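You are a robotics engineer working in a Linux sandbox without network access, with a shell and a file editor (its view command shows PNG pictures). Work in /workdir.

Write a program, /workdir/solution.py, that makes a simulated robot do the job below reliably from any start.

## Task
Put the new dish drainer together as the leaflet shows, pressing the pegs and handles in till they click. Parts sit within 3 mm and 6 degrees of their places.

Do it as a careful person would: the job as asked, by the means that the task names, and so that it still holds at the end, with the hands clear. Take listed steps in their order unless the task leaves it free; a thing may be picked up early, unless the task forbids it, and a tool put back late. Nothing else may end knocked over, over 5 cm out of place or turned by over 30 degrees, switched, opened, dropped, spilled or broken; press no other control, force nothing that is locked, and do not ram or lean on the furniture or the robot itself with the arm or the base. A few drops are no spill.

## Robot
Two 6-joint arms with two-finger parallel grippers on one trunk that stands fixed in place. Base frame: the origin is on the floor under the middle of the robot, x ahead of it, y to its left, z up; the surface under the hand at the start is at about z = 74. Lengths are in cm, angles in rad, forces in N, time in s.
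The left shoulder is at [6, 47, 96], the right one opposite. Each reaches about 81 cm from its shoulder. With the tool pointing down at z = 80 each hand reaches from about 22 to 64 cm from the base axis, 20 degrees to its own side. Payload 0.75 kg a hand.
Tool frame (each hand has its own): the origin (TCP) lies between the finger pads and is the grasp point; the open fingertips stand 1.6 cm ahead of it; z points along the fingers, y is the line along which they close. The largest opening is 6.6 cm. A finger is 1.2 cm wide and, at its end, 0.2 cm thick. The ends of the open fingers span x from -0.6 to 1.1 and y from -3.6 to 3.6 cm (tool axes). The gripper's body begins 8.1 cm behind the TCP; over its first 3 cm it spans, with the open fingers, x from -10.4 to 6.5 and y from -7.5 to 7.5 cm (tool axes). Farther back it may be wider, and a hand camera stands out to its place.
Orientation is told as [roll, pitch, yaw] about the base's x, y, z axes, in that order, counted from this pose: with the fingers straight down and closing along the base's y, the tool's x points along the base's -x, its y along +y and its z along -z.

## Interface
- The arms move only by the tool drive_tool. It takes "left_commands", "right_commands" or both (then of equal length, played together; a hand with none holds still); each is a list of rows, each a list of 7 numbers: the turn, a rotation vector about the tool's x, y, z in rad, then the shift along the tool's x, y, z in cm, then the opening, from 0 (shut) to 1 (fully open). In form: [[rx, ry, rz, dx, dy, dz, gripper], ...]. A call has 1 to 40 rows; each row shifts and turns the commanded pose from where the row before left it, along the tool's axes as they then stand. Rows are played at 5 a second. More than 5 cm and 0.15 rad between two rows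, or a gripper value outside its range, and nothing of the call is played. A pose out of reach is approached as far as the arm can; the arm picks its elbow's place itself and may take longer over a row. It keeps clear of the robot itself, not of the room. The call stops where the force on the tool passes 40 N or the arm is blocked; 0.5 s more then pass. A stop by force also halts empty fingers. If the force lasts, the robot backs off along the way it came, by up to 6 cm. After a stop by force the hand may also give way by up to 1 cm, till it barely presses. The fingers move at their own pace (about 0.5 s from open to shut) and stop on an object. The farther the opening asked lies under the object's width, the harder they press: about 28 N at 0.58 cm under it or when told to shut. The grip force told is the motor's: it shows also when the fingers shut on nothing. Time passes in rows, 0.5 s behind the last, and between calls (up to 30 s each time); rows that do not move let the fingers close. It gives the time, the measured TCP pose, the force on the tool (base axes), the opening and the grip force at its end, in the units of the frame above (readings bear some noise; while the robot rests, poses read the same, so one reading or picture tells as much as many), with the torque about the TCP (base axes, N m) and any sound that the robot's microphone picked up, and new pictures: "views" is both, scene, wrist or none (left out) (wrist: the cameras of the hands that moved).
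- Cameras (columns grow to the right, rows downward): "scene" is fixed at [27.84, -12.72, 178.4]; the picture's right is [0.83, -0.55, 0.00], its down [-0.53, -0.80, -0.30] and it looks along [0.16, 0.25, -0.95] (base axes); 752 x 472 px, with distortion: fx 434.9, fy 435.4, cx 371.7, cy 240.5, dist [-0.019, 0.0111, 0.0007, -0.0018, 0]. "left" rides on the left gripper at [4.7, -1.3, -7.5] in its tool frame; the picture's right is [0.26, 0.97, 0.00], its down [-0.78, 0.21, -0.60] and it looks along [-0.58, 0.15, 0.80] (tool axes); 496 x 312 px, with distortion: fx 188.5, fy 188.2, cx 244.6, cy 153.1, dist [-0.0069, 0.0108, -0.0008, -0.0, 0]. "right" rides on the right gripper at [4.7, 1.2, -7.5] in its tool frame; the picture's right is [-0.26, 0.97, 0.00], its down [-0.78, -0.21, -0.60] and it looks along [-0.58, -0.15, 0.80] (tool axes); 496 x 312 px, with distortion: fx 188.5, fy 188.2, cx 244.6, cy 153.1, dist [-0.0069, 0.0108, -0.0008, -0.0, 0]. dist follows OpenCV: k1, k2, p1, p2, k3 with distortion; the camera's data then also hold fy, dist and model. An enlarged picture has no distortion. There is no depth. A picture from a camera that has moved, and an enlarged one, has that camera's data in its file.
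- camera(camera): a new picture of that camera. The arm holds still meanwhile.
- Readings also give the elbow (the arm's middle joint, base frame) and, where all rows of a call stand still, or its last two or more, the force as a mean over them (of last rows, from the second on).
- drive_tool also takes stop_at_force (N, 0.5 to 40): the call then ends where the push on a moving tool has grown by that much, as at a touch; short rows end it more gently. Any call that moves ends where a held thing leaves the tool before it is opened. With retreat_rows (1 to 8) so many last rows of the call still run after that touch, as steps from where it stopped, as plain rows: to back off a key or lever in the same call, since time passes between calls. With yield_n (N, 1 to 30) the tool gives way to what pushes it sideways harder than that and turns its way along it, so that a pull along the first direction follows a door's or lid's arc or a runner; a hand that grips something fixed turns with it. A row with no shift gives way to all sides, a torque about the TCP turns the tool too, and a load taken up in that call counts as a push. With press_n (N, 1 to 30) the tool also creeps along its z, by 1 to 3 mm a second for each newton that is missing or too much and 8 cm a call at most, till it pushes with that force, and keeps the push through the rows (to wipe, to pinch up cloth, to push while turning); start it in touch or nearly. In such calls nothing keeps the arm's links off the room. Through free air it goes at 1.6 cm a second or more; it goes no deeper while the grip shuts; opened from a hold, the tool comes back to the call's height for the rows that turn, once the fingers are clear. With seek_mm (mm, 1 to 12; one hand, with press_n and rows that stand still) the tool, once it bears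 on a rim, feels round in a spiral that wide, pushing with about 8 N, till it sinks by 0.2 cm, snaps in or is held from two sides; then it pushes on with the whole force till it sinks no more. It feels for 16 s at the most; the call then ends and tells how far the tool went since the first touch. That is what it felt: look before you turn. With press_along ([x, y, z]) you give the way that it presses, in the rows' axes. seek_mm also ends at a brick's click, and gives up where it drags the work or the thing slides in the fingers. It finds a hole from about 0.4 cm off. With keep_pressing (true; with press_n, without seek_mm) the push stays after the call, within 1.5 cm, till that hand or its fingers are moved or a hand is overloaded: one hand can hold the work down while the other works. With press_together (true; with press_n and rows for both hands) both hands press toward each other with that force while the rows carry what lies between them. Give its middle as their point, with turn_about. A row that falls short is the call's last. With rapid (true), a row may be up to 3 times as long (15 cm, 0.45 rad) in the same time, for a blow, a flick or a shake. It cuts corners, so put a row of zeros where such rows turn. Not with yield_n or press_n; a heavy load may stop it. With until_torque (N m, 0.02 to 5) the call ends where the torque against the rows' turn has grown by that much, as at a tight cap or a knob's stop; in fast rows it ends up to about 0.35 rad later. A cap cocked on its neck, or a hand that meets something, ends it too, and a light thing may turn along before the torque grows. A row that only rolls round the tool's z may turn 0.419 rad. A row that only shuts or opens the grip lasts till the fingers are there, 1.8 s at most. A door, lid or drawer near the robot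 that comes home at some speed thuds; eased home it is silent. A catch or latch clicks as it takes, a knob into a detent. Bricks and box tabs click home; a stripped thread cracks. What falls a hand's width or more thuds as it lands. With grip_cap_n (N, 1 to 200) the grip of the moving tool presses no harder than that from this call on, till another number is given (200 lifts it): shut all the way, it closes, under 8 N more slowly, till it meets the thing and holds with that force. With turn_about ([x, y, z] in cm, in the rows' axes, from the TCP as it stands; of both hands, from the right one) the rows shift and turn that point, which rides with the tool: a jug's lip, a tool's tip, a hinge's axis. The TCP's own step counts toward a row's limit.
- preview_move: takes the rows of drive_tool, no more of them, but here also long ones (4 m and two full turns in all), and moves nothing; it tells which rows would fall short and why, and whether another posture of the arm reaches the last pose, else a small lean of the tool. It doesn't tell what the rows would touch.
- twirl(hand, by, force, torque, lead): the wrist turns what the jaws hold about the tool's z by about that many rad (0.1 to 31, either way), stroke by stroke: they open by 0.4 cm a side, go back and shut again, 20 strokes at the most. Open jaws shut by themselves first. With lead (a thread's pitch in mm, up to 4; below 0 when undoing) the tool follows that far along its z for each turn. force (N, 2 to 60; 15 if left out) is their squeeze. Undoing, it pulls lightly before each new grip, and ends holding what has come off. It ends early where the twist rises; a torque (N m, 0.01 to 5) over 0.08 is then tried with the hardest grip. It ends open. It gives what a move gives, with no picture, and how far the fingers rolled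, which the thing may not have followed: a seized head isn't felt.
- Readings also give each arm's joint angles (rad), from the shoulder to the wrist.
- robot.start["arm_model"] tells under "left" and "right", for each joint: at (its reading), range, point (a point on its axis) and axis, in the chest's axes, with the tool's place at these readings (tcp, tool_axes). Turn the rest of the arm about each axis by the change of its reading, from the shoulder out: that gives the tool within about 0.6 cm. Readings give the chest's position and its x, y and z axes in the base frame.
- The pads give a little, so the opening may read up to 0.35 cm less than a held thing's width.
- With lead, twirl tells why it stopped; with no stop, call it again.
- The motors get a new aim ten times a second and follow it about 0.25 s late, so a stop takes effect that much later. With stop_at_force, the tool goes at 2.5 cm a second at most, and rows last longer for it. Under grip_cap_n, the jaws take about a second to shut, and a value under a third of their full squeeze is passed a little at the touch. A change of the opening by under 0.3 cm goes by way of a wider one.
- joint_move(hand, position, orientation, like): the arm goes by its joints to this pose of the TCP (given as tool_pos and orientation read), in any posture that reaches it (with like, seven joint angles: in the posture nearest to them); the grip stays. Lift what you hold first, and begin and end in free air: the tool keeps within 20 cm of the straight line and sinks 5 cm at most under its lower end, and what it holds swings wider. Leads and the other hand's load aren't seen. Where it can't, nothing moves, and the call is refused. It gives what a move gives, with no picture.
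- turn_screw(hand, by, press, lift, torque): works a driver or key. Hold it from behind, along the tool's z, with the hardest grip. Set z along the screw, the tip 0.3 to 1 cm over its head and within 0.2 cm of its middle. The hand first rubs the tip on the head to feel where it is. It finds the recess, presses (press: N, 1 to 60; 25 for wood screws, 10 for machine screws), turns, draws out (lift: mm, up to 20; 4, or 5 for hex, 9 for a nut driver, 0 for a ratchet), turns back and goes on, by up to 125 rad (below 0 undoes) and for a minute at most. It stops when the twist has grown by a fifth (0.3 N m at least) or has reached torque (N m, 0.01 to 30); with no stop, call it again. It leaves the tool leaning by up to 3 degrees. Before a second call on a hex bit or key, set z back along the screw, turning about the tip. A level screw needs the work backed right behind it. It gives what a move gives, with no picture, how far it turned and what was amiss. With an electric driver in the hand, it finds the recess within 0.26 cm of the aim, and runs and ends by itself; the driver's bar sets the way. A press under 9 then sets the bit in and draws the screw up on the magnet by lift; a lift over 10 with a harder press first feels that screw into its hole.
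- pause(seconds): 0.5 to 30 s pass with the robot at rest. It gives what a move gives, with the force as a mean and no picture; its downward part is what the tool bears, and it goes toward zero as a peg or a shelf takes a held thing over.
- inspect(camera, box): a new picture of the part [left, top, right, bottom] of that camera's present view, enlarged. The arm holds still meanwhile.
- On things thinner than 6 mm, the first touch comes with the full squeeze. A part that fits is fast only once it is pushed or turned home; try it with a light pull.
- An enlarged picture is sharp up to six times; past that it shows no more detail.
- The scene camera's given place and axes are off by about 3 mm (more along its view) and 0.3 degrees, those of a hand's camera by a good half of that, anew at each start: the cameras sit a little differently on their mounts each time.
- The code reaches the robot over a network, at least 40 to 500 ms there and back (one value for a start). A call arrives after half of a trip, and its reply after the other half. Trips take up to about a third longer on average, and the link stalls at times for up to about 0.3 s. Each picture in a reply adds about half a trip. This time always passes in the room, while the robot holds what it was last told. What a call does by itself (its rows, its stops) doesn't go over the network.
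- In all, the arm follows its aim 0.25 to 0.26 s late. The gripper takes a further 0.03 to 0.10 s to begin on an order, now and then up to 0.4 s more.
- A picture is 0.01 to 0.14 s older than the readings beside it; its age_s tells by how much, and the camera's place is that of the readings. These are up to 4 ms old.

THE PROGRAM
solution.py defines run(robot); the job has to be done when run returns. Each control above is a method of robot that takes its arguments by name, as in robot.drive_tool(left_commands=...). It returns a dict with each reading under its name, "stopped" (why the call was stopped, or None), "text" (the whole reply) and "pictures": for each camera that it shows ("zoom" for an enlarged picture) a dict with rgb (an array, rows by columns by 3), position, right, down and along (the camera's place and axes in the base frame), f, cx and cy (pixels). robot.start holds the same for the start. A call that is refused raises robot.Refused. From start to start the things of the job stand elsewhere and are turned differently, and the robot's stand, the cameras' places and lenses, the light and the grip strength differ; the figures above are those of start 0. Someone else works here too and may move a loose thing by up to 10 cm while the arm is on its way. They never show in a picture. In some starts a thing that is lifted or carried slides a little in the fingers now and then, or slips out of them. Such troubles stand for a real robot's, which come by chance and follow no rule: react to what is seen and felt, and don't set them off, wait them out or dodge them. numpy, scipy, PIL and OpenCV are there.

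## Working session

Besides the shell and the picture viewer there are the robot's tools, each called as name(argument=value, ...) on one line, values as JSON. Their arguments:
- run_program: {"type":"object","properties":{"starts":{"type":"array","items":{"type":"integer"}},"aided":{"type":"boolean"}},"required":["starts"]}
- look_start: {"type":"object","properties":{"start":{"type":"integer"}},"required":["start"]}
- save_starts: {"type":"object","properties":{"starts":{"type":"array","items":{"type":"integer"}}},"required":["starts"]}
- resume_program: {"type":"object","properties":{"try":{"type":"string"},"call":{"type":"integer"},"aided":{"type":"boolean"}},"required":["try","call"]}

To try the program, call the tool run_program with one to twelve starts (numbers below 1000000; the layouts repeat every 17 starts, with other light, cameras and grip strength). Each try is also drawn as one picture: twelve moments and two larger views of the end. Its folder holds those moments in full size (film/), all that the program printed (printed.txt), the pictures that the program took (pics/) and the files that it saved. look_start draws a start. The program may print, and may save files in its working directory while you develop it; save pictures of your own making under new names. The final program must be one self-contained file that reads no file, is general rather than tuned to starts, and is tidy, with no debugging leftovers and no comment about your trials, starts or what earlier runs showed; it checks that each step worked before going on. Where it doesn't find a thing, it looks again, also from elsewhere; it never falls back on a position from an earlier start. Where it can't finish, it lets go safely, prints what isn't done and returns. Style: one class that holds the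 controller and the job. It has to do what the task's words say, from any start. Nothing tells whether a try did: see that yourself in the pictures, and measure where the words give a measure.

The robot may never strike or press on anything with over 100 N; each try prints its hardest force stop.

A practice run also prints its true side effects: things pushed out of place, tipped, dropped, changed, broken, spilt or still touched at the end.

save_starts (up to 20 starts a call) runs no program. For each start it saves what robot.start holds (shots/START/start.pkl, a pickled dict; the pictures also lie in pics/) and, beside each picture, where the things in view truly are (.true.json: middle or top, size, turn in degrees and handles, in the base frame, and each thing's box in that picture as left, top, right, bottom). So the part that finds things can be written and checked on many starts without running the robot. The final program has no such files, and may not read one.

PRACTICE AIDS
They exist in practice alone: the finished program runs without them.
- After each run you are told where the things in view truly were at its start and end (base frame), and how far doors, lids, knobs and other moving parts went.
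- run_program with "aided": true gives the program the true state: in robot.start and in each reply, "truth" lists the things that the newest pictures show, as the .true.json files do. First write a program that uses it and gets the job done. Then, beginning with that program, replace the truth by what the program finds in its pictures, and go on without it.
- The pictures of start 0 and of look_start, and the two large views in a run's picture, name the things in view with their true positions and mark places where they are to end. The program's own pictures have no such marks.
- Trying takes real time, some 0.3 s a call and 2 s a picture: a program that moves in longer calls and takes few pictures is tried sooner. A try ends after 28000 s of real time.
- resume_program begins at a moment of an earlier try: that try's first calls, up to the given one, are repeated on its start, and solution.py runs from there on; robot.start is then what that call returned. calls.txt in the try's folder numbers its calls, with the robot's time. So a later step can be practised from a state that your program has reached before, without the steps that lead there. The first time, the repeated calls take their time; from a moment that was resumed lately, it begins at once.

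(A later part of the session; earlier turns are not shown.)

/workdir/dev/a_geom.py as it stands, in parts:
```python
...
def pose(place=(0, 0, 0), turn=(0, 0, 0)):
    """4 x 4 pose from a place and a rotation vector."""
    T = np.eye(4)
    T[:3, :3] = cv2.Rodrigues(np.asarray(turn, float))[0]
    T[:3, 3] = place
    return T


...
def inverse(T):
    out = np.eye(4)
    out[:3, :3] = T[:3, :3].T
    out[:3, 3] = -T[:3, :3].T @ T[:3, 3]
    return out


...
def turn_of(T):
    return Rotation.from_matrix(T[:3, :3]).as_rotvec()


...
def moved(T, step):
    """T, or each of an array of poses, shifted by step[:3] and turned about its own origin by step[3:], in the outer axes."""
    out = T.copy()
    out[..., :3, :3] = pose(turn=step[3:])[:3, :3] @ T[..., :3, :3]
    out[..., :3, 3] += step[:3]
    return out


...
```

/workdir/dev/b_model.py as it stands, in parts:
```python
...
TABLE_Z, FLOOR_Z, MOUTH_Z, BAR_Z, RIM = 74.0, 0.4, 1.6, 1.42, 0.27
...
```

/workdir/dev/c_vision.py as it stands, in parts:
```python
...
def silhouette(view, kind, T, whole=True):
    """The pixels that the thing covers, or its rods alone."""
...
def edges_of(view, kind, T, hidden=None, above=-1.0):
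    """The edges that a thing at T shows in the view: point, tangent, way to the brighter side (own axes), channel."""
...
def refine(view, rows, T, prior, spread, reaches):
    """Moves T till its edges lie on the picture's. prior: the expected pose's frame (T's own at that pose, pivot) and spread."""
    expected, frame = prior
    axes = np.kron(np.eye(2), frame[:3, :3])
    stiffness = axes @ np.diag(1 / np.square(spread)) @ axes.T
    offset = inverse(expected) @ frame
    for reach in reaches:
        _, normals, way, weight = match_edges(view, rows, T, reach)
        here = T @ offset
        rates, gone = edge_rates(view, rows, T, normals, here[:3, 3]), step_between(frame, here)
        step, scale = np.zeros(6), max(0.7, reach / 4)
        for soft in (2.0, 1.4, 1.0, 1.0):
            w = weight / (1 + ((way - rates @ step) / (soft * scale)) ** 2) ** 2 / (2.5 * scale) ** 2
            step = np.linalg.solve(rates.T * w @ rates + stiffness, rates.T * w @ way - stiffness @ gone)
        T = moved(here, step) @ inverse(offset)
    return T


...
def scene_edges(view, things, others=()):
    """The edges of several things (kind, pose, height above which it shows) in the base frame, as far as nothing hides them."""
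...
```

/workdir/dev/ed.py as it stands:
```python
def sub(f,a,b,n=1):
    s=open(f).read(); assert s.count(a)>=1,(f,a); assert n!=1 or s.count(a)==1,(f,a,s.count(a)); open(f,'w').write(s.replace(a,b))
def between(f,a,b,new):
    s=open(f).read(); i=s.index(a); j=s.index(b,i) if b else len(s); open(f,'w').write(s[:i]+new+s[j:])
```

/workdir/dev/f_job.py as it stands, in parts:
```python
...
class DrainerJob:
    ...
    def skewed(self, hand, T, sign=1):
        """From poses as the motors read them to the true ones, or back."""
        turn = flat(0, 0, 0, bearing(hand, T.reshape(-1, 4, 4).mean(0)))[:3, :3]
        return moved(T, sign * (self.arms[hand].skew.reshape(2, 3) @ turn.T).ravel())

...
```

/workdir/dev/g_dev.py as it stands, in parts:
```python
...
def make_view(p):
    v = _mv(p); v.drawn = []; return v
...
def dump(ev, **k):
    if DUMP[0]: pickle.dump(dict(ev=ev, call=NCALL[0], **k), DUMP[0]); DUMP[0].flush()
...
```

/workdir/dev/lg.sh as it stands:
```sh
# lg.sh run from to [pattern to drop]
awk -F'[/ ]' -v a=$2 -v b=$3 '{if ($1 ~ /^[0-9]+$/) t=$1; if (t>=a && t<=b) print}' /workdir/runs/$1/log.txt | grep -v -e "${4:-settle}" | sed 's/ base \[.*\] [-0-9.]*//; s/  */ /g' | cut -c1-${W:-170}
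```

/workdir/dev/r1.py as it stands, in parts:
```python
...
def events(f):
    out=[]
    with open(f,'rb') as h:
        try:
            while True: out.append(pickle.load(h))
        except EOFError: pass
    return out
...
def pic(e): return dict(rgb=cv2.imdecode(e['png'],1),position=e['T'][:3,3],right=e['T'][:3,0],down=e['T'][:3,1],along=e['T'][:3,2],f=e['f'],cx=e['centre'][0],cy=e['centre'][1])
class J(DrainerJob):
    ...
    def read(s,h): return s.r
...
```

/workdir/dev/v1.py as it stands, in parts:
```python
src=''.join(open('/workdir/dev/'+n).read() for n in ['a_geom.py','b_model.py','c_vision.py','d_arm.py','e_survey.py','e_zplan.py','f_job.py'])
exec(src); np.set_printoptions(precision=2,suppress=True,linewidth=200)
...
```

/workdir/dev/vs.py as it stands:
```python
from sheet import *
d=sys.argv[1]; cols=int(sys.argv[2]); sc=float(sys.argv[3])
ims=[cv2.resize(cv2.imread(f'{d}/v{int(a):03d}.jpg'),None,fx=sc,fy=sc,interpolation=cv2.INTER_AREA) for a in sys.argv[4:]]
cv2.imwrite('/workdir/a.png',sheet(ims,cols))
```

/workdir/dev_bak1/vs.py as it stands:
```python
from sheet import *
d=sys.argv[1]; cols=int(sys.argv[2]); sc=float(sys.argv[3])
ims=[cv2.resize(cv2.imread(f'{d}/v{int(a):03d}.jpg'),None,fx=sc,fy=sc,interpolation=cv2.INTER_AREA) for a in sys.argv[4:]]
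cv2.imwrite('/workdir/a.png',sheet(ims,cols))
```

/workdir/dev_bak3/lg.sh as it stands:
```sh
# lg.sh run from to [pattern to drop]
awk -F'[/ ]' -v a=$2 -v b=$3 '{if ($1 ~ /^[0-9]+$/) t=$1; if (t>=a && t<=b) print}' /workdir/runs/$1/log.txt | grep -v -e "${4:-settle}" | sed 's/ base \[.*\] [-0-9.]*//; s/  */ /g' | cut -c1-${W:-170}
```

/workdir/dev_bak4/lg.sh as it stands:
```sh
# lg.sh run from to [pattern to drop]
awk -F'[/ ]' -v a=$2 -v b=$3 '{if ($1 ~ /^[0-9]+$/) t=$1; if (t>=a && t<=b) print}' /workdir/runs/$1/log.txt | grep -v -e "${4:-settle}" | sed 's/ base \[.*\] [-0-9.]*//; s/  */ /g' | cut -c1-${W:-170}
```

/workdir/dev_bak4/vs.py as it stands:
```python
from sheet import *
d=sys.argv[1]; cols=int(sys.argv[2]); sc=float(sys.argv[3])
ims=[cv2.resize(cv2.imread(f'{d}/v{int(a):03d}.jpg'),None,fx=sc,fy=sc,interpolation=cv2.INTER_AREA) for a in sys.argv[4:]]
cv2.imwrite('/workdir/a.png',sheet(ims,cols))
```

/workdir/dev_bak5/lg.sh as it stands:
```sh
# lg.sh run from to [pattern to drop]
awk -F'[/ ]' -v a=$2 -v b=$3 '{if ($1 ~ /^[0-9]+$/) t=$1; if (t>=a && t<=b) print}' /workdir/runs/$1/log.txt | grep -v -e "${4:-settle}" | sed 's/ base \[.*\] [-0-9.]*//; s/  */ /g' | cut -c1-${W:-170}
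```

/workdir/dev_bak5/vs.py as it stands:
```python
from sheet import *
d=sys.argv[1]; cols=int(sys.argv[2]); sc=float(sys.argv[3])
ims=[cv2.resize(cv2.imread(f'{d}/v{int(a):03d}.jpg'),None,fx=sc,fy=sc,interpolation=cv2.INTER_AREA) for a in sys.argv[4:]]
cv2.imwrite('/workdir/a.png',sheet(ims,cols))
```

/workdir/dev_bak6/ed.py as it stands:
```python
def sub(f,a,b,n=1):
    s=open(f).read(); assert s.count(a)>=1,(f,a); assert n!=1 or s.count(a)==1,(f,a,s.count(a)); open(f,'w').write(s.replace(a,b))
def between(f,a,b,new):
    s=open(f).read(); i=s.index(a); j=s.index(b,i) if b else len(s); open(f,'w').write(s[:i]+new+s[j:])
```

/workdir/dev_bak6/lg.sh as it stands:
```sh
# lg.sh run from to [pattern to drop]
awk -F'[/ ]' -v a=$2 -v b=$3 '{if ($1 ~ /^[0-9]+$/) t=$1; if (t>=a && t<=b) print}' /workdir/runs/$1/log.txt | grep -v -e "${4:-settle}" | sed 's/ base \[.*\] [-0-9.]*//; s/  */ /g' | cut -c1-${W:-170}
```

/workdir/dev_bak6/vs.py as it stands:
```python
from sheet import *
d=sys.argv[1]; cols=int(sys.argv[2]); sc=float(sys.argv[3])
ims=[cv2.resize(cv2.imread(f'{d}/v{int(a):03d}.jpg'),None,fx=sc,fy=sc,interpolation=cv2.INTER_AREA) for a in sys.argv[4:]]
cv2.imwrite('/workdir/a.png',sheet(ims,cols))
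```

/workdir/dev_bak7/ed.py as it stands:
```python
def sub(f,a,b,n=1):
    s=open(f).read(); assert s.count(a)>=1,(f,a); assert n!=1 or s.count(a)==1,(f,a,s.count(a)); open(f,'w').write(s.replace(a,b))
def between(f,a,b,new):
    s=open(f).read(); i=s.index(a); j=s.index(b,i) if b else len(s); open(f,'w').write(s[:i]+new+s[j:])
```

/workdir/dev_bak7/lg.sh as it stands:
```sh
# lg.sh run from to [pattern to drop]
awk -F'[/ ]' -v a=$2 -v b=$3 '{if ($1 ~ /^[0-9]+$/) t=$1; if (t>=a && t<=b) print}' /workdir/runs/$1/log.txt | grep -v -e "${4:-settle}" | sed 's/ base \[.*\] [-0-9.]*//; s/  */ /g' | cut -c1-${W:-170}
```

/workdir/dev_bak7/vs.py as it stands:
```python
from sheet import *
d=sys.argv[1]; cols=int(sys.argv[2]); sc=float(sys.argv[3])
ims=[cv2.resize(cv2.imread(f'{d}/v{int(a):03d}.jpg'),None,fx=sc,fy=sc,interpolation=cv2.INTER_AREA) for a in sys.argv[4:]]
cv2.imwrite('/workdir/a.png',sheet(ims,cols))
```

```bash
cd /workdir; W=180 sh dev/lg.sh 031_start66 717 925 "settle\|hand base\|held" | head -90
```

```text
717/348 risen [0.09 -0.00 6.84 | -0.2 -0.1 0.1] 
717/349 CHECK handle 0.83 [-0.03 -0.02 0.01 | -0.3 -0.2 0.1] 0.80 TRUE d [-0.02 -0.02] z 0.0 yaw 1 tilt 0 #94
717/349 FIT (handle -15.20 0 1.57) right 0.40 0.36 
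722/351 hand peg_tray 0.72 [0.09 0.16 0.18 | 1.3 0.1 -0.4] #95
725/353 hand peg_tray 0.70 [0.10 0.06 0.20 | 1.1 0.0 -0.6] #96
725/353 part 0.86 [-0.00 0.00 0.00 | 0.0 -0.2 -0.1] 
736/358 grip 0.86 33.00 
759/369 seen [-0.20 -0.11 1.43 | -0.3 0.3 0.0] TRUE d [-0.14 -0.25] z 1.4 yaw 0 tilt 2 
766/373 seen [-0.02 -0.01 1.70 | -0.2 0.1 0.1] TRUE d [ 0.09 -0.05] z 1.8 yaw 0 tilt 1 
766/373 over 0 [-0.02 -0.01 1.70 | -0.2 0.1 0.1] TRUE d [ 0.09 -0.05] z 1.8 yaw 0 tilt 1 
769/374 down [0.16 0.11 1.21 | 0.0 -0.2 0.0] TRUE d [0.16 0.02] z 1.2 yaw 0 tilt 1 
771/375 touch [0. 0.] [-0.16 0.06 0.97 | 0.1 0.4 -0.1] TRUE d [-0.06 -0.04] z 1.0 yaw 0 tilt 1 
772/376 touch [0. 0.] [-0.13 0.05 0.93 | 0.2 0.4 -0.2] TRUE d [-0.06 -0.04] z 0.9 yaw 0 tilt 1 
772/377 seen [-0.08 0.06 0.91 | 0.3 0.3 -0.2] TRUE d [-0.06 -0.04] z 0.9 yaw 0 tilt 1 
782/383 seen [0.07 -0.00 1.67 | -0.2 -0.2 0.1] TRUE d [ 0.01 -0.12] z 1.8 yaw 0 tilt 1 
782/383 over 1 [0.07 -0.00 1.67 | -0.2 -0.2 0.1] TRUE d [ 0.01 -0.12] z 1.8 yaw 0 tilt 1 
785/384 down [-0.04 0.09 0.96 | 0.0 -0.3 0.0] TRUE d [-0.06 -0.04] z 1.0 yaw 0 tilt 1 
787/385 touch [0. 0.] [-0.06 0.06 0.86 | 0.4 0.2 0.1] TRUE d [-0.06 -0.04] z 0.9 yaw 0 tilt 2 
787/386 seen [-0.05 0.03 0.86 | 0.3 0.2 0.1] TRUE d [-0.06 -0.04] z 0.9 yaw 0 tilt 2 
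795/391 seen [-0.10 0.15 1.70 | 0.0 0.0 0.2] TRUE d [-0.2 -0.04] z 1.8 yaw 0 tilt 2 
795/391 over 2 [-0.10 0.15 1.70 | 0.0 0.0 0.2] TRUE d [-0.2 -0.04] z 1.8 yaw 0 tilt 2 
798/392 down [0.23 0.20 1.07 | 0.1 -0.4 -0.2] TRUE d [0.09 0.09] z 1.2 yaw 0 tilt 1 
800/393 touch [0. 0.13] [-0.13 0.08 0.84 | -0.0 0.4 -0.2] TRUE d [-0.12 0.03] z 0.9 yaw 0 tilt 2 
802/394 touch [0. 0.13] [-0.08 0.07 0.81 | -0.1 0.3 -0.2] TRUE d [-0.12 0.03] z 0.9 yaw 0 tilt 2 
802/395 seen [0.00 0.09 0.83 | -0.1 0.2 -0.3] TRUE d [-0.12 0.03] z 0.9 yaw 0 tilt 2 
811/401 seen [0.08 -0.09 1.95 | 0.3 -0.1 -0.3] TRUE d [ 0.01 -0.12] z 2.0 yaw 0 tilt 2 
811/401 over 3 [0.08 -0.09 1.95 | 0.3 -0.1 -0.3] TRUE d [ 0.01 -0.12] z 2.0 yaw 0 tilt 2 
814/402 down [0.09 -0.11 1.25 | 0.1 -0.1 -0.3] TRUE d [ 0.01 -0.12] z 1.3 yaw 0 tilt 2 
816/403 touch [ 0. -0.13] [-0.39 0.05 0.99 | 0.0 0.7 -0.0] TRUE d [-0.48 -0.02] z 1.1 yaw 0 tilt 2 
818/404 touch [ 0. -0.13] [-0.08 0.06 0.91 | 0.2 0.6 -0.2] TRUE d [-0.26 0.04] z 1.0 yaw 0 tilt 4 
818/405 seen [-0.23 0.08 0.87 | 0.1 2.0 -0.3] TRUE d [-0.26 0.04] z 1.0 yaw 0 tilt 4 
832/413 seen [-0.13 -0.29 1.98 | -0.4 0.4 -0.2] TRUE d [-0.28 -0.24] z 2.6 yaw 0 tilt 4 
841/418 seen [0.26 -0.04 2.37 | -0.1 -0.2 0.0] TRUE d [ 0.09 -0.05] z 3.0 yaw 0 tilt 3 
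841/418 over 4 [0.26 -0.04 2.37 | -0.1 -0.2 0.0] TRUE d [ 0.09 -0.05] z 3.0 yaw 0 tilt 3 
844/419 down [0.06 0.04 1.50 | 0.2 0.0 -0.1] TRUE d [-0.12 0.03] z 2.1 yaw 0 tilt 4 
846/420 touch [ 0.12 -0.08] [-0.30 0.32 1.13 | 1.3 1.0 -2.2] TRUE d [-0.4 0.19] z 1.8 yaw -2 tilt 5 
850/421 touch [ 0.12 -0.08] [-0.31 0.22 0.63 | 1.5 1.1 -2.5] TRUE d [-0.47 0.12] z 1.3 yaw -2 tilt 5 
850/422 seen [-0.31 0.20 0.63 | 1.4 1.1 -2.6] TRUE d [-0.47 0.12] z 1.3 yaw -2 tilt 5 
856/423 push 6 [-0.19 0.09 0.16 | 1.3 0.8 -1.5] TRUE d [-0.41 -0.1 ] z 0.8 yaw -1 tilt 7 
856/424 seen [-0.15 0.10 0.17 | 1.3 0.8 -1.6] TRUE d [-0.41 -0.1 ] z 0.8 yaw -1 tilt 7 
860/425 push 9 [0.05 0.15 -0.02 | 1.4 0.7 -1.9] TRUE d [-0.34 -0.03] z 0.6 yaw -1 tilt 9 
860/426 seen [0.04 0.15 -0.01 | 1.4 0.7 -2.0] TRUE d [-0.34 -0.03] z 0.6 yaw -1 tilt 9 
865/427 push 12 [-0.14 0.20 -0.03 | 1.9 0.8 -2.1] TRUE d [-0.48 -0.02] z 0.6 yaw -1 tilt 10 
865/428 seen [-0.08 0.19 -0.02 | 1.9 0.7 -2.1] TRUE d [-0.48 -0.02] z 0.6 yaw -1 tilt 10 
871/429 push 15 [-0.04 0.25 -0.04 | 1.8 0.9 -1.7] TRUE d [-0.48 -0.02] z 0.6 yaw 0 tilt 9 
871/430 seen [-0.06 0.26 -0.05 | 1.8 1.0 -1.8] TRUE d [-0.48 -0.02] z 0.6 yaw 0 tilt 9 
876/431 push 18 [-0.20 0.14 -0.06 | 1.9 1.0 -1.8] TRUE d [-0.48 -0.02] z 0.6 yaw 0 tilt 10 
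876/432 seen [-0.15 0.14 -0.05 | 1.9 1.0 -1.8] TRUE d [-0.48 -0.02] z 0.6 yaw 0 tilt 10 
876/432 RESULT handle 4 
880/434 opened [-0.01 0.01 -0.02 | -0.0 0.0 0.0] 1.54 
882/435 risen [-0.12 0.04 6.39 | -0.2 -0.0 0.2] 
882/436 CHECK handle 0.67 [-0.03 0.00 0.00 | -0.1 -1.5 -0.5] 0.77 TRUE d [-0.47 0.12] z 0.6 yaw 0 tilt 10 #121
889/440 part 0.61 [-0.04 0.00 -0.00 | 0.5 0.3 -0.2] 
897/444 grip 0.76 32.90 
902/446 push 6 [-0.16 0.15 0.01 | 0.2 0.3 -0.1] TRUE d [-0.33 0.11] z 0.6 yaw 0 tilt 10 
902/447 seen [-0.14 0.08 0.23 | -0.8 0.3 -0.3] TRUE d [-0.33 0.11] z 0.6 yaw 0 tilt 10 
906/448 push 9 [-0.15 0.13 0.20 | 0.3 0.5 -0.1] TRUE d [-0.33 0.11] z 0.6 yaw 0 tilt 9 
906/449 seen [-0.09 0.07 0.22 | -0.2 0.2 -0.4] TRUE d [-0.33 0.11] z 0.6 yaw 0 tilt 9 
908/450 push 12 [-0.13 0.07 0.20 | 0.5 0.5 -0.3] TRUE d [-0.33 0.11] z 0.6 yaw 0 tilt 9 
908/451 seen [-0.08 0.10 0.20 | 0.5 -0.1 -0.4] TRUE d [-0.33 0.11] z 0.6 yaw 0 tilt 9 
912/452 push 15 [-0.09 0.11 0.18 | 0.4 0.3 -0.3] TRUE d [-0.33 0.11] z 0.6 yaw 0 tilt 9 
912/453 seen [-0.10 0.10 0.22 | 0.1 0.4 -0.4] TRUE d [-0.33 0.11] z 0.6 yaw 0 tilt 9 
915/454 push 18 [-0.13 0.09 0.19 | 0.7 0.4 -0.6] TRUE d [-0.2 -0.04] z 0.6 yaw 0 tilt 9 
915/455 seen [-0.10 0.08 0.22 | 0.7 0.3 -0.5] TRUE d [-0.2 -0.04] z 0.6 yaw 0 tilt 9 
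919/457 opened [-0.02 -0.02 -0.01 | -0.0 -0.1 0.1] 1.62 
921/458 risen [-0.21 -0.08 6.66 | -0.4 0.4 0.1] 
921/459 CHECK handle 0.69 [-0.01 -0.01 0.03 | -0.1 0.5 -0.2] 0.79 TRUE d [-0.26 0.04] z 0.6 yaw 0 tilt 9 #130
```

```bash
cd /workdir; sed -n '268,284p' runs/031_start64/calls.txt | cut -c1-250; grep -c . runs/031_start64/calls.txt; grep -i "snap\|click\|pop" runs/031_start64/calls.txt | cut -c1-200 | head; for d in runs/03[01]*; do echo $d $(grep -c "heard: snap" $d/log.txt) $(grep -c "heard: pop" $d/log.txt) $(grep -c "RESULT \(handle\|peg\)" $d/log.txt); done; grep -h "heard" runs/03*/log.txt | sed 's/TEXT [0-9]*//' | sort | uniq -c
```

```text
268 588.5 s drive_tool
269 588.7 s inspect
270 591.3 s drive_tool
271 593.1 s drive_tool
272 593.2 s inspect
273 595.8 s drive_tool
274 595.9 s inspect
275 599.1 s drive_tool
276 599.2 s inspect
277 602.8 s drive_tool
278 602.9 s inspect
279 606.2 s drive_tool
280 606.4 s inspect
281 609.7 s drive_tool
282 609.9 s inspect
283 612.0 s drive_tool
284 613.3 s drive_tool
512
runs/030_start38 0 0 0
runs/030_start41 7 1 6
runs/030_start42 6 0 6
runs/030_start43 6 0 6
runs/030_start44 7 1 6
runs/030_start45 0 0 0
runs/030_start47 6 0 6
runs/030_start48 7 1 6
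runs/030_start49 6 0 6
runs/030_start51 6 0 6
runs/030_start52 6 0 6
runs/030_start56 6 0 6
runs/031_start38 7 1 6
runs/031_start57 0 0 0
runs/031_start58 6 0 6
runs/031_start59 6 0 6
runs/031_start60 6 0 6
runs/031_start61 6 0 6
runs/031_start62 6 0 6
runs/031_start63 6 0 6
runs/031_start64 5 0 6
runs/031_start65 6 0 6
runs/031_start66 5 0 6
runs/031_start67 6 0 6
      4     heard: pop
    128     heard: snap
```

```bash
cd /workdir; python dev/vs.py runs/031_start66 2 0.75 114 116 120 121; ls runs/031_start64 | grep -v "^v[0-9]"
```

```text
calls.txt
dump.pkl
film
film.png
log.txt
pics
printed.txt
solution.py
```

View /workdir/a.png

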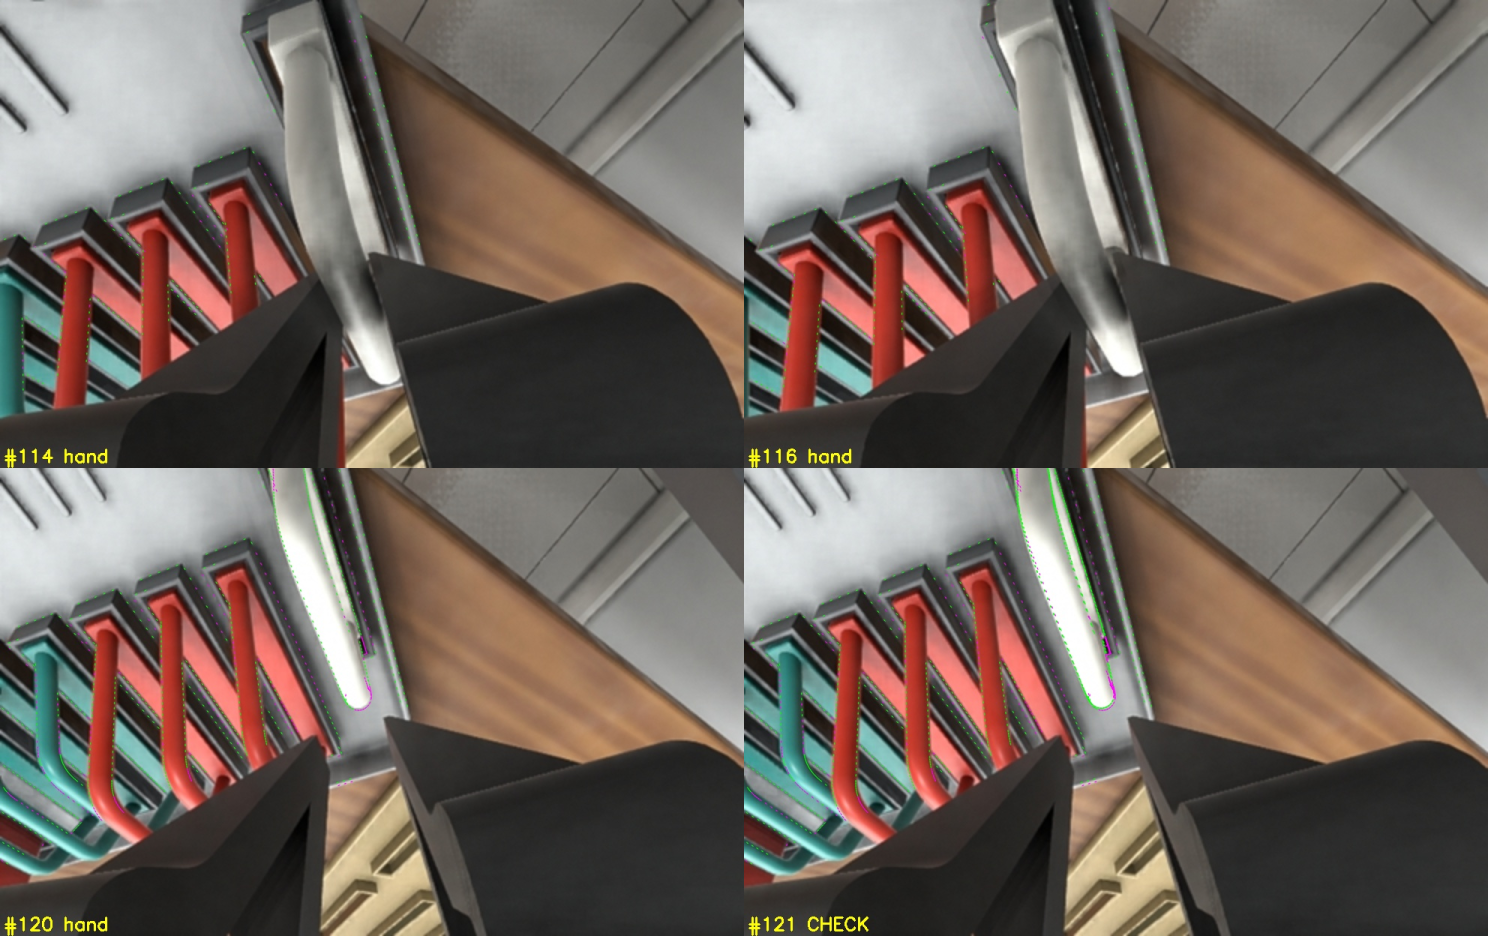

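```bash
cd /workdir; ls runs/031_start64/pics | head -5; ls runs/031_start64/pics | wc -l; grep -n "heard\|TEXT" runs/031_start64/log.txt | head -20; cat runs/031_start64/printed.txt
```

```text
000_left.json
000_left.png
000_right.json
000_right.png
000_scene.json
348
489:   TEXT 394 heard: snap
518:   TEXT 419 heard: snap
550:   TEXT 447 heard: snap
583:   TEXT 476 heard: snap
615:   TEXT 504 heard: snap
Not done: a handle does not sit in its socket
```

```bash
cd /workdir; W=200 sh dev/lg.sh 031_start66 811 860 "settle\|hand base"; python dev/vs.py runs/031_start66 3 0.5 107 108 109 110 111 112 113 114 115; python - <<'E'
import glob,re
n=0
for d in glob.glob('/workdir/runs/03*'):
    calls={int(l.split()[0]):l.split()[3] for l in open(d+'/calls.txt') if l.split() and l.split()[0].isdigit()}
    for l in open(d+'/log.txt'):
        m=re.match(r'\s+TEXT (\d+) heard',l)
        if m:
            n+=1
            if calls[int(m[1])]!='drive_tool': print(d,l)
print(n)
E
```

```text
811/401 held 0.80 [0.00 -0.01 -0.01 | 0.4 -0.0 -0.1] 0.81 [-0.00 -0.01 -0.00 | 0.3 0.0 -0.0] 
811/401 seen [0.08 -0.09 1.95 | 0.3 -0.1 -0.3] TRUE d [ 0.01 -0.12] z 2.0 yaw 0 tilt 2 
811/401 over 3 [0.08 -0.09 1.95 | 0.3 -0.1 -0.3] TRUE d [ 0.01 -0.12] z 2.0 yaw 0 tilt 2 
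814/402 down [0.09 -0.11 1.25 | 0.1 -0.1 -0.3] TRUE d [ 0.01 -0.12] z 1.3 yaw 0 tilt 2 
816/403 touch [ 0. -0.13] [-0.39 0.05 0.99 | 0.0 0.7 -0.0] TRUE d [-0.48 -0.02] z 1.1 yaw 0 tilt 2 
818/404 touch [ 0. -0.13] [-0.08 0.06 0.91 | 0.2 0.6 -0.2] TRUE d [-0.26 0.04] z 1.0 yaw 0 tilt 4 
818/405 held 0.77 [-0.00 -0.03 -0.12 | 0.1 0.1 -0.1] 0.82 [0.00 -0.00 0.00 | -0.2 1.5 -0.0] 
818/405 seen [-0.23 0.08 0.87 | 0.1 2.0 -0.3] TRUE d [-0.26 0.04] z 1.0 yaw 0 tilt 4 
823/408 held 0.46 [0.00 -0.08 -0.35 | -0.1 -0.0 -0.3] 0.47 [0.00 0.01 -0.00 | -0.8 -1.7 -0.2] 
832/413 held 0.00 [0.00 -0.00 0.00 | 0.0 0.0 -0.0] 0.00 [0.00 0.00 0.00 | 0.0 0.0 -0.0] 
832/413 seen [-0.13 -0.29 1.98 | -0.4 0.4 -0.2] TRUE d [-0.28 -0.24] z 2.6 yaw 0 tilt 4 
841/418 held 0.00 [-0.00 0.00 0.00 | 0.0 -0.0 -0.0] 0.00 [0.00 0.00 0.00 | 0.0 -0.0 -0.0] 
841/418 seen [0.26 -0.04 2.37 | -0.1 -0.2 0.0] TRUE d [ 0.09 -0.05] z 3.0 yaw 0 tilt 3 
841/418 over 4 [0.26 -0.04 2.37 | -0.1 -0.2 0.0] TRUE d [ 0.09 -0.05] z 3.0 yaw 0 tilt 3 
844/419 down [0.06 0.04 1.50 | 0.2 0.0 -0.1] TRUE d [-0.12 0.03] z 2.1 yaw 0 tilt 4 
846/420 touch [ 0.12 -0.08] [-0.30 0.32 1.13 | 1.3 1.0 -2.2] TRUE d [-0.4 0.19] z 1.8 yaw -2 tilt 5 
850/421 touch [ 0.12 -0.08] [-0.31 0.22 0.63 | 1.5 1.1 -2.5] TRUE d [-0.47 0.12] z 1.3 yaw -2 tilt 5 
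850/422 held 0.00 [-0.00 0.00 0.00 | 0.0 0.0 -0.0] 0.00 [0.00 0.00 0.00 | 0.0 -0.0 -0.0] 
850/422 seen [-0.31 0.20 0.63 | 1.4 1.1 -2.6] TRUE d [-0.47 0.12] z 1.3 yaw -2 tilt 5 
856/423 push 6 [-0.19 0.09 0.16 | 1.3 0.8 -1.5] TRUE d [-0.41 -0.1 ] z 0.8 yaw -1 tilt 7 
856/424 held 0.00 [0.00 -0.00 0.00 | 0.0 -0.0 0.0] 0.00 [0.00 0.00 0.00 | 0.0 -0.0 0.0] 
856/424 seen [-0.15 0.10 0.17 | 1.3 0.8 -1.6] TRUE d [-0.41 -0.1 ] z 0.8 yaw -1 tilt 7 
860/425 push 9 [0.05 0.15 -0.02 | 1.4 0.7 -1.9] TRUE d [-0.34 -0.03] z 0.6 yaw -1 tilt 9 
860/426 held 0.00 [0.00 -0.00 0.00 | -0.0 0.0 0.0] 0.00 [0.00 0.00 -0.00 | -0.0 0.0 0.0] 
860/426 seen [0.04 0.15 -0.01 | 1.4 0.7 -2.0] TRUE d [-0.34 -0.03] z 0.6 yaw -1 tilt 9 
132
```

View /workdir/a.png

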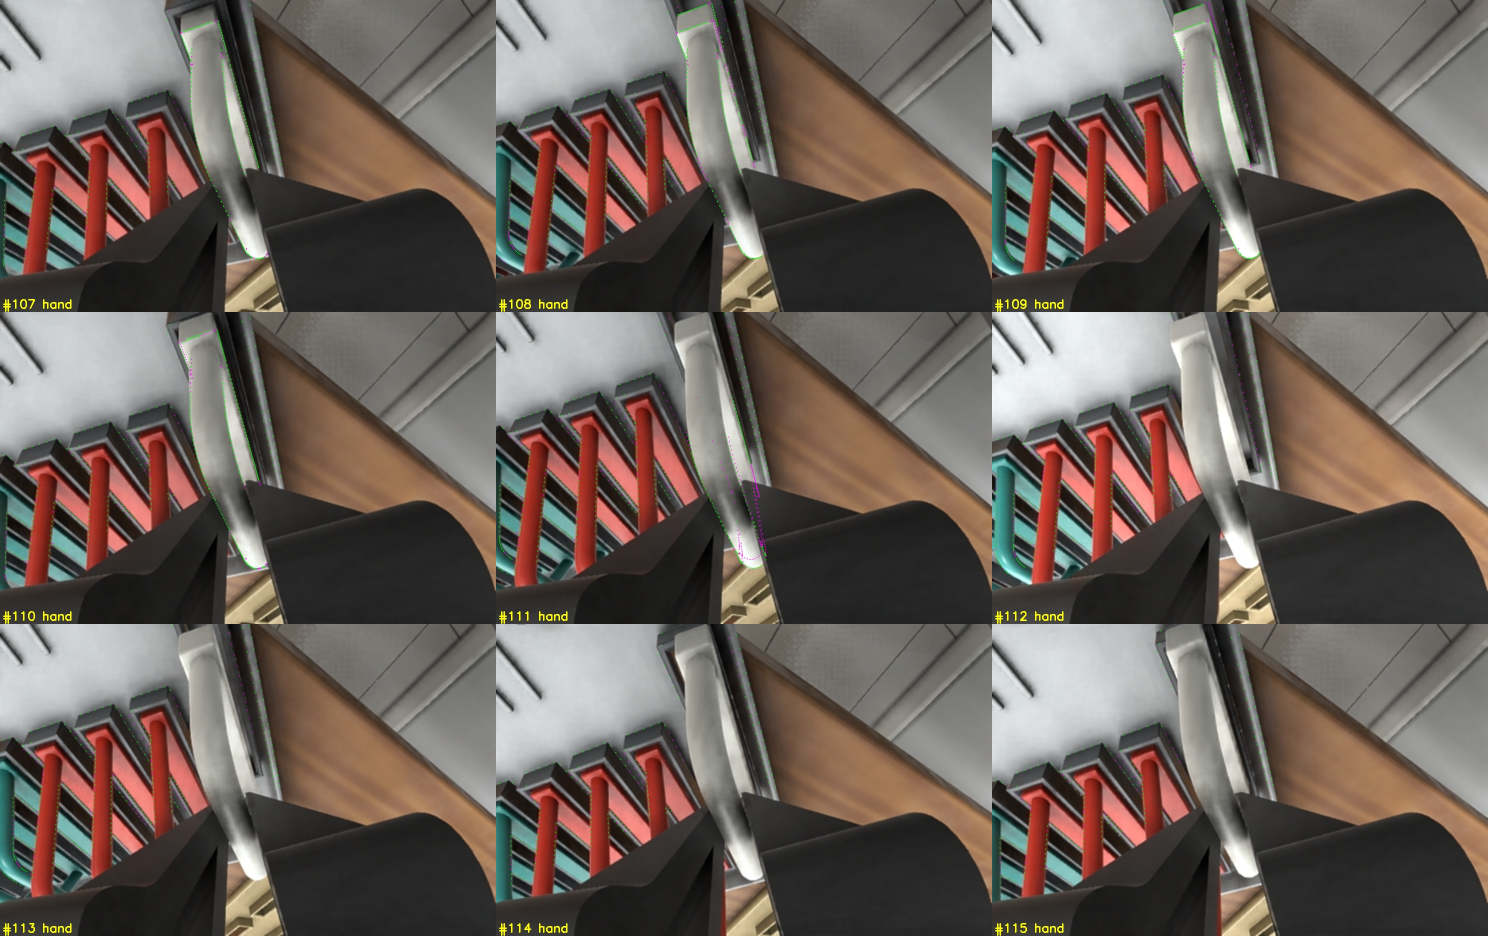

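```bash
cd /workdir/dev; cat > v3.py <<'E'
import sys; sys.argv=sys.argv[:1]; __name__='x'
exec(open('r1.py').read())
j=J()
for e in events('/workdir/runs/031_start66/dump.pkl'):
    if e['ev']=='view' and e['call'] in (401,405,408,413):
        hand=e['hand']; p=e['part']; v=make_view(pic(e)); read=v.T@inverse(e['told']); j.arms[hand]=SimpleNamespace(skew=e['skew'])
        tool=j.skewed(hand,read); v.T=tool@e['mount']; P=tool@p['gripped']
        print(e['call'],e['opening'],P[:3,3],p['gripped'][:3,3],len(edges_of(v,'handle',P)),end=' ')
        v.fingers=e['mount'],e['opening']; print(len(edges_of(v,'handle',P)), len(edges_of(v,'handle',P,None,TABLE_Z + MOUTH_Z - P[2, 3] - 0.3)),len(scene_edges(v,[('handle',P,-1)])), silhouette(v,'handle',P).mean())
E
python v3.py
```

```text
401 0.86 [27.42 10.4  76.32] [ 1.62 -0.02  6.61] 226 185 185 185 0.07327853598014888
405 0.86 [27.25 10.33 75.25] [1.63 0.01 6.61] 240 198 169 198 0.07386657361455748
408 0.86 [27.18 10.86 77.23] [ 1.79 -0.02  6.6 ] 221 181 181 181 0.07486817617866005
413 0.86 [27.48 10.1  76.39] [ 1.78 -0.1   7.11] 230 183 183 183 0.07448692100909843
```

```bash
cd /workdir/dev; python - <<'E'
from ed import *
sub('c_vision.py','''        T = moved(here, step) @ inverse(offset)
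    return T
''','''        T = moved(here, step) @ inverse(offset)
    return pose(T[:3, 3], turn_of(T))
''')
E
cd ..; python - <<'E'
import glob,re
for d in sorted(glob.glob('/workdir/runs/03*')):
    kind=None; out=''
    for l in open(d+'/log.txt'):
        w=l.split()
        if 'FIT' in l or 'END' in l:
            if kind=='handle': print(d[-11:],out)
            kind=w[2][1:] if 'FIT' in l else None; out=' '.join(w[3:4]+w[-1:]); st=0
        elif kind=='handle':
            m=re.search(r'\[(\S+) (\S+) (\S+) \| (\S+) (\S+) (\S+)\] TRUE d \[\s*(\S+)\s+(\S+)\s*\] z (\S+) yaw \S+ tilt (\d+)',l)
            if w[1]=='over': out+=' ||'; st=0
            if w[1]=='touch': st=1
            if w[1]=='seen' and st==1 and m: out+=' x%s z%s p%s (%s,%s°)'%(m[1],m[3],m[5],m[9],m[10]); st=2
            if w[1]=='push': out+=' P'+w[2]
            if w[1]=='rocked': out+=' ROCK'
            if 'heard' in l: out+=' '+w[-1].upper()
E
```

```text
030_start41 15.20 0.20 || x-0.36 z0.55 p2.8 (0.8,1°) ROCK P6 SNAP P9
030_start41 -15.20 0.36 || x-0.14 z0.61 p0.5 (0.5,1°) SNAP P6 POP SNAP
030_start42 15.20 0.20 || x-0.34 z0.68 p0.7 (0.8,1°) P6 SNAP P9
030_start42 -15.20 0.36 || x-0.01 z1.24 p-0.6 (1.2,1°) || x-0.19 z0.31 p0.6 (0.3,1°) SNAP P6
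030_start43 -15.20 0.50 || x-0.08 z0.58 p0.3 (0.8,3°) P6 SNAP P9
030_start43 15.20 0.36 || x-0.33 z0.37 p0.8 (0.2,2°) SNAP P6
030_start44 15.20 0.20 || x-0.01 z0.41 p-0.3 (0.6,1°) P6 SNAP P9 POP SNAP P6
030_start44 -15.20 0.36 || x-0.16 z0.30 p0.3 (0.4,1°) SNAP P6
030_start47 15.20 0.20 || x-0.32 z0.20 p0.9 (0.4,1°) SNAP P6
030_start47 -15.20 0.20 || x-0.09 z0.72 p0.3 (0.8,1°) SNAP P6
030_start48 15.20 0.20 || x-0.06 z0.38 p-0.2 (0.5,1°) P6 SNAP P9 POP SNAP
030_start48 -15.20 0.36 || x-0.12 z0.67 p0.1 (0.8,1°) SNAP P6
030_start49 -15.20 0.36 || x-0.13 z0.95 p-0.3 (1.0,1°) || x-0.12 z0.88 p0.1 (0.9,1°) || x-0.16 z0.31 p0.4 (0.4,2°) SNAP P6
030_start49 15.20 0.36 || x-0.14 z0.48 p-1.6 (0.8,2°) P6 SNAP P9
030_start51 -15.20 0.36 || x-0.15 z0.28 p0.4 (0.3,3°) SNAP P6
030_start51 15.20 0.36 || x-0.12 z0.57 p0.0 (0.6,1°) SNAP P6
030_start52 15.20 0.20 || x-0.11 z0.59 p0.5 (0.8,1°) P6 SNAP P9
030_start52 -15.20 0.36 || x-0.20 z0.40 p0.4 (0.3,3°) SNAP P6
030_start56 15.20 0.20 || x0.00 z1.02 p0.2 (1.2,0°) || x-0.01 z0.67 p0.1 (0.9,1°) P6 SNAP P9
030_start56 -15.20 0.36 || x-0.15 z0.67 p-0.0 (0.6,1°) SNAP P6
031_start38 15.20 0.36 || x0.09 z0.91 p-2.0 (1.2,5°) || x-0.06 z0.83 p-2.0 (1.2,5°) || x-0.05 z0.87 p-0.6 (1.2,5°) || SNAP POP SNAP P6
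031_start38 -15.20 0.50 || x-0.08 z0.49 p-1.7 (0.5,1°) SNAP P6
031_start58 15.20 0.20 || x-0.40 z0.59 p2.1 (0.8,2°) P6 SNAP P9
031_start58 -15.20 0.36 || x-0.07 z0.51 p0.3 (0.5,1°) SNAP P6
031_start59 15.20 0.20 || x-0.06 z0.69 p0.3 (0.9,1°) P6 SNAP P9
031_start59 -15.20 0.36 || x-0.13 z0.26 p0.6 (0.2,1°) SNAP P6
031_start60 -15.20 0.36 || x-0.01 z0.24 p-1.5 (0.3,2°) SNAP P6
031_start60 15.20 0.36 || x-0.11 z0.40 p-1.2 (0.3,1°) SNAP P6
031_start61 15.20 0.20 || x-0.09 z0.63 p-1.2 (0.8,0°) P6 SNAP P9
031_start61 -15.20 0.36 || x0.02 z0.54 p-2.4 (0.6,2°) ROCK SNAP P6
031_start62 -15.20 0.36 || x-0.04 z0.70 p0.4 (0.8,1°) P6 SNAP P9
031_start62 15.20 0.20 || x0.01 z0.10 p0.0 (0.1,1°) SNAP P6
031_start63 15.20 0.36 || x0.77 z0.68 p-8.7 (0.6,9°) ROCK SNAP P6
031_start63 -15.20 0.20 || x0.03 z0.96 p-0.8 (1.0,0°) || x-0.10 z0.64 p0.1 (0.8,1°) P6 SNAP P9
031_start64 -15.20 0.20 || x-0.06 z0.65 p0.2 (0.8,1°) P6 P9 P12 P15 P18 P6 P9 P12 P15 P18 P6 P9 P12 P15 P18 P6 P9 P12 P15 P18 P6 P9 P12 P15 P18
031_start64 15.20 0.20 || x-0.15 z0.14 p0.4 (0.3,1°) SNAP P6
031_start65 15.20 0.20 || x-0.09 z0.60 p0.6 (0.6,1°) P6 SNAP P9
031_start65 -15.20 0.36 || x-0.15 z0.53 p0.4 (0.5,1°) SNAP P6
031_start66 15.20 0.20 || x-0.11 z0.42 p0.6 (0.5,2°) P6 SNAP P9
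031_start66 -15.20 0.36 || x-0.08 z0.91 p0.3 (0.9,1°) || x-0.05 z0.86 p0.2 (0.9,2°) || x0.00 z0.83 p0.2 (0.9,2°) || x-0.23 z0.87 p2.0 (1.0,4°) || x-0.31 z0.63 p1.1 (1.3,5°) P6 P9 P12 P15 P18 P6 P9 P12 P15 P18 P6 P9 P12 P15 P18 P6 P9 P12 P15
031_start67 15.20 0.50 || x0.25 z0.82 p-5.8 (0.8,7°) ROCK SNAP P6
031_start67 -15.20 0.36 || x-0.20 z0.39 p0.6 (0.4,1°) SNAP P6
```

```bash
cd /workdir; W=150 sh dev/lg.sh 031_start38 575 612 "settle" | head -36; echo; grep -A24 "FIT (handle 15.20" runs/031_start63/log.txt | grep -v settle | tail -14 | sed 's/ base \[.*\] [-0-9.]*$//; s/  */ /g' | cut -c1-150;  echo; grep -A26 "FIT (handle 15.20" runs/031_start67/log.txt | grep -v settle | tail -14 | sed 's/ base \[.*\] [-0-9.]*$//; s/  */ /g' | cut -c1-150
```

```text
576/284 grip 0.83 32.60 
576/285 held 0.83 [0.01 0.00 -0.01 | 0.7 -0.1 0.0] 
584/288 held 0.75 [-0.00 0.00 -0.00 | 0.1 -0.0 0.0] 
584/288 hand base 0.73 [-0.19 0.58 0.01 | 0.2 0.9 1.4] #80
588/290 held 0.72 [-0.00 0.01 -0.01 | 0.0 -0.0 -0.0] 
588/290 hand base 0.39 [-0.44 1.19 -0.25 | -0.4 1.4 1.7] #81
592/292 held 0.82 [-0.00 0.01 -0.01 | 0.1 -0.0 -0.1] 
592/292 hand base 0.39 [-0.59 1.58 -0.30 | -0.6 2.0 1.6] #82
592/292 seen [-0.49 0.03 1.82 | -0.5 0.0 0.1] TRUE d [ 0.84 -0.13] z 1.9 yaw -1 tilt 1 
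595/294 held 0.81 [-0.00 0.01 -0.00 | 0.0 0.0 -0.1] 
595/294 hand base 0.49 [-0.64 2.23 -0.41 | -1.4 4.5 1.5] #83
595/294 seen [-0.57 0.01 1.56 | -2.5 0.5 -0.3] TRUE d [ 1.35 -0.16] z 1.8 yaw -1 tilt 2 
595/294 over 0 [-0.57 0.01 1.56 | -2.5 0.5 -0.3] TRUE d [ 1.35 -0.16] z 1.8 yaw -1 tilt 2 
598/295 down [-0.02 0.28 1.01 | 0.2 -0.0 0.2] TRUE d [ 1.95 -0.08] z 1.3 yaw -1 tilt 4 
600/296 touch [0. 0.] [-0.22 0.10 0.89 | -0.0 0.3 -0.1] TRUE d [ 1.86 -0.19] z 1.2 yaw -1 tilt 5 
602/297 touch [0. 0.] [-0.14 0.20 0.85 | 0.1 0.2 0.3] TRUE d [ 1.96 -0.18] z 1.2 yaw 0 tilt 5 
602/298 held 0.74 [-0.00 0.02 0.15 | -0.1 -0.0 -0.2] 0.83 [-0.00 0.01 0.00 | -0.1 -2.3 -0.1] 
602/298 hand base 0.45 [-0.72 2.19 -0.41 | -1.5 4.6 1.5] #84
602/298 seen [0.09 0.08 0.91 | -0.1 -2.0 0.3] TRUE d [ 1.96 -0.18] z 1.2 yaw 0 tilt 5 
606/301 held 0.71 [-0.00 0.00 0.03 | -0.1 -0.0 0.1] 0.75 [-0.00 -0.00 -0.01 | -0.1 -0.7 0.1] 
606/301 hand base 0.44 [-0.61 2.26 -0.41 | -1.4 4.5 1.6] #85

508/253 held 0.78 [0.00 0.00 0.01 | 0.2 -0.1 0.0] 
508/253 hand base 0.50 [0.28 -0.17 0.06 | -1.9 1.1 0.8] #81
512/255 held 0.76 [0.00 -0.00 0.01 | 0.1 -0.0 -0.1] 
512/255 hand base 0.43 [0.29 -0.16 0.05 | -1.9 1.1 0.7] #82
512/255 seen [0.03 -0.06 1.73 | -0.1 0.1 -0.2] TRUE d [0.47 0.09] z 1.8 yaw 1 tilt 1 base [35.7, 4.8] -36.0 
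512/255 over 0 [0.03 -0.06 1.73 | -0.1 0.1 -0.2] TRUE d [0.47 0.09] z 1.8 yaw 1 tilt 1 base [35.7, 4.8] -36.0 
515/256 down [0.09 -0.01 1.17 | -0.0 -0.2 -0.1] TRUE d [0.47 0.09] z 1.2 yaw 1 tilt 1 base [35.7, 4.8] -36.0 
517/257 touch [0. 0.] [-0.33 -0.02 0.84 | -0.1 0.6 0.1] TRUE d [0.25 0.05] z 0.9 yaw 1 tilt 4 base [35.7, 4.8] -36.0 
519/258 touch [0. 0.] [-0.39 0.03 0.47 | 0.1 0.7 -0.2] TRUE d [0.39 0.03] z 0.6 yaw 1 tilt 9 base [35.7, 4.8] -36.0 
519/259 held 0.65 [0.00 0.04 0.59 | -1.8 -0.1 -0.6] 0.84 [-0.00 -0.01 0.01 | -1.6 -9.0 -0.4] 
519/259 hand base 0.59 [0.46 0.02 0.06 | -1.2 0.9 1.7] #83
519/259 seen [0.77 0.08 0.68 | -1.0 -8.7 0.4] TRUE d [0.39 0.03] z 0.6 yaw 1 tilt 9 base [35.7, 4.8] -36.0 
524/260 slid [-0.48 0.14 0.61 | -1.1 -8.8 0.2] TRUE d [-0.61 0.05] z 0.6 yaw 0 tilt 9 base [35.5, 4.7] -36.0 
529/261 rocked [-0.59 0.15 0.22 | -0.2 0.3 -0.3] TRUE d [0.15 0.04] z 0.3 yaw 1 tilt 1 base [35.5, 4.6] -37.0 

639/281 held 0.67 [-0.00 -0.01 -0.01 | 0.2 -0.0 -0.1] 
639/281 hand base 0.55 [0.48 -0.43 0.34 | 0.4 -0.0 -1.8] #83
639/281 seen [0.00 0.07 1.74 | 1.3 0.3 0.4] TRUE d [0.25 0.18] z 1.8 yaw 0 tilt 2 base [34.0, 9.2] -27.0 
639/281 over 0 [0.00 0.07 1.74 | 1.3 0.3 0.4] TRUE d [0.25 0.18] z 1.8 yaw 0 tilt 2 base [34.0, 9.2] -27.0 
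642/282 down [0.31 -0.21 1.04 | -0.2 -0.7 -0.1] TRUE d [ 0.61 -0.09] z 1.1 yaw 0 tilt 3 base [34.0, 9.2] -27.0 
644/283 touch [0. 0.] [-0.36 -0.03 0.65 | 0.1 0.4 -0.2] TRUE d [0.2 0.04] z 0.8 yaw 0 tilt 7 base [34.0, 9.2] -27.0 
644/284 held 0.66 [0.00 0.03 0.13 | -2.1 -0.0 -0.4] 0.87 [-0.00 0.00 0.00 | -2.0 -6.3 0.1] 
644/284 hand base 0.46 [0.44 -0.48 0.34 | 0.3 0.0 -1.7] #84
644/284 seen [0.25 -0.29 0.82 | -2.1 -5.8 0.1] TRUE d [0.2 0.04] z 0.8 yaw 0 tilt 7 base [34.0, 9.2] -27.0 
649/285 slid [-0.58 -0.21 0.53 | -2.1 -5.9 0.1] TRUE d [-0.42 0.17] z 0.6 yaw 0 tilt 9 base [34.0, 9.1] -27.0 
654/286 rocked [-0.64 -0.30 0.32 | -0.1 -0.0 -0.3] TRUE d [-0.11 -0.01] z 0.4 yaw 0 tilt 3 base [34.0, 9.1] -27.0 
 TEXT 287 heard: snap
656/287 push 6 [-0.44 -0.21 0.02 | 0.0 0.3 -0.2] TRUE d [-0.02 0.04] z 0.0 yaw -1 tilt 0 base [34.0, 9.1] -27.0 
659/288 eased [-0.27 -0.28 0.03 | -0.1 0.2 -0.3] TRUE d [ 0.03 -0.05] z 0.0 yaw 0 tilt 0 base [34.0, 9.2] -27.0 
```

```bash
cd /workdir; python - <<'E'
import cv2,numpy as np
L=[('031_start38',80),('031_start38',81),('031_start63',82),('031_start67',83)]
I=[cv2.resize(cv2.imread('runs/%s/v%03d.jpg'%x),None,fx=0.85,fy=0.85,interpolation=cv2.INTER_AREA) for x in L]
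cv2.imwrite('a.png',np.vstack([np.hstack(I[:2]),np.hstack(I[2:])]))
E
```

```text
(no output)
```

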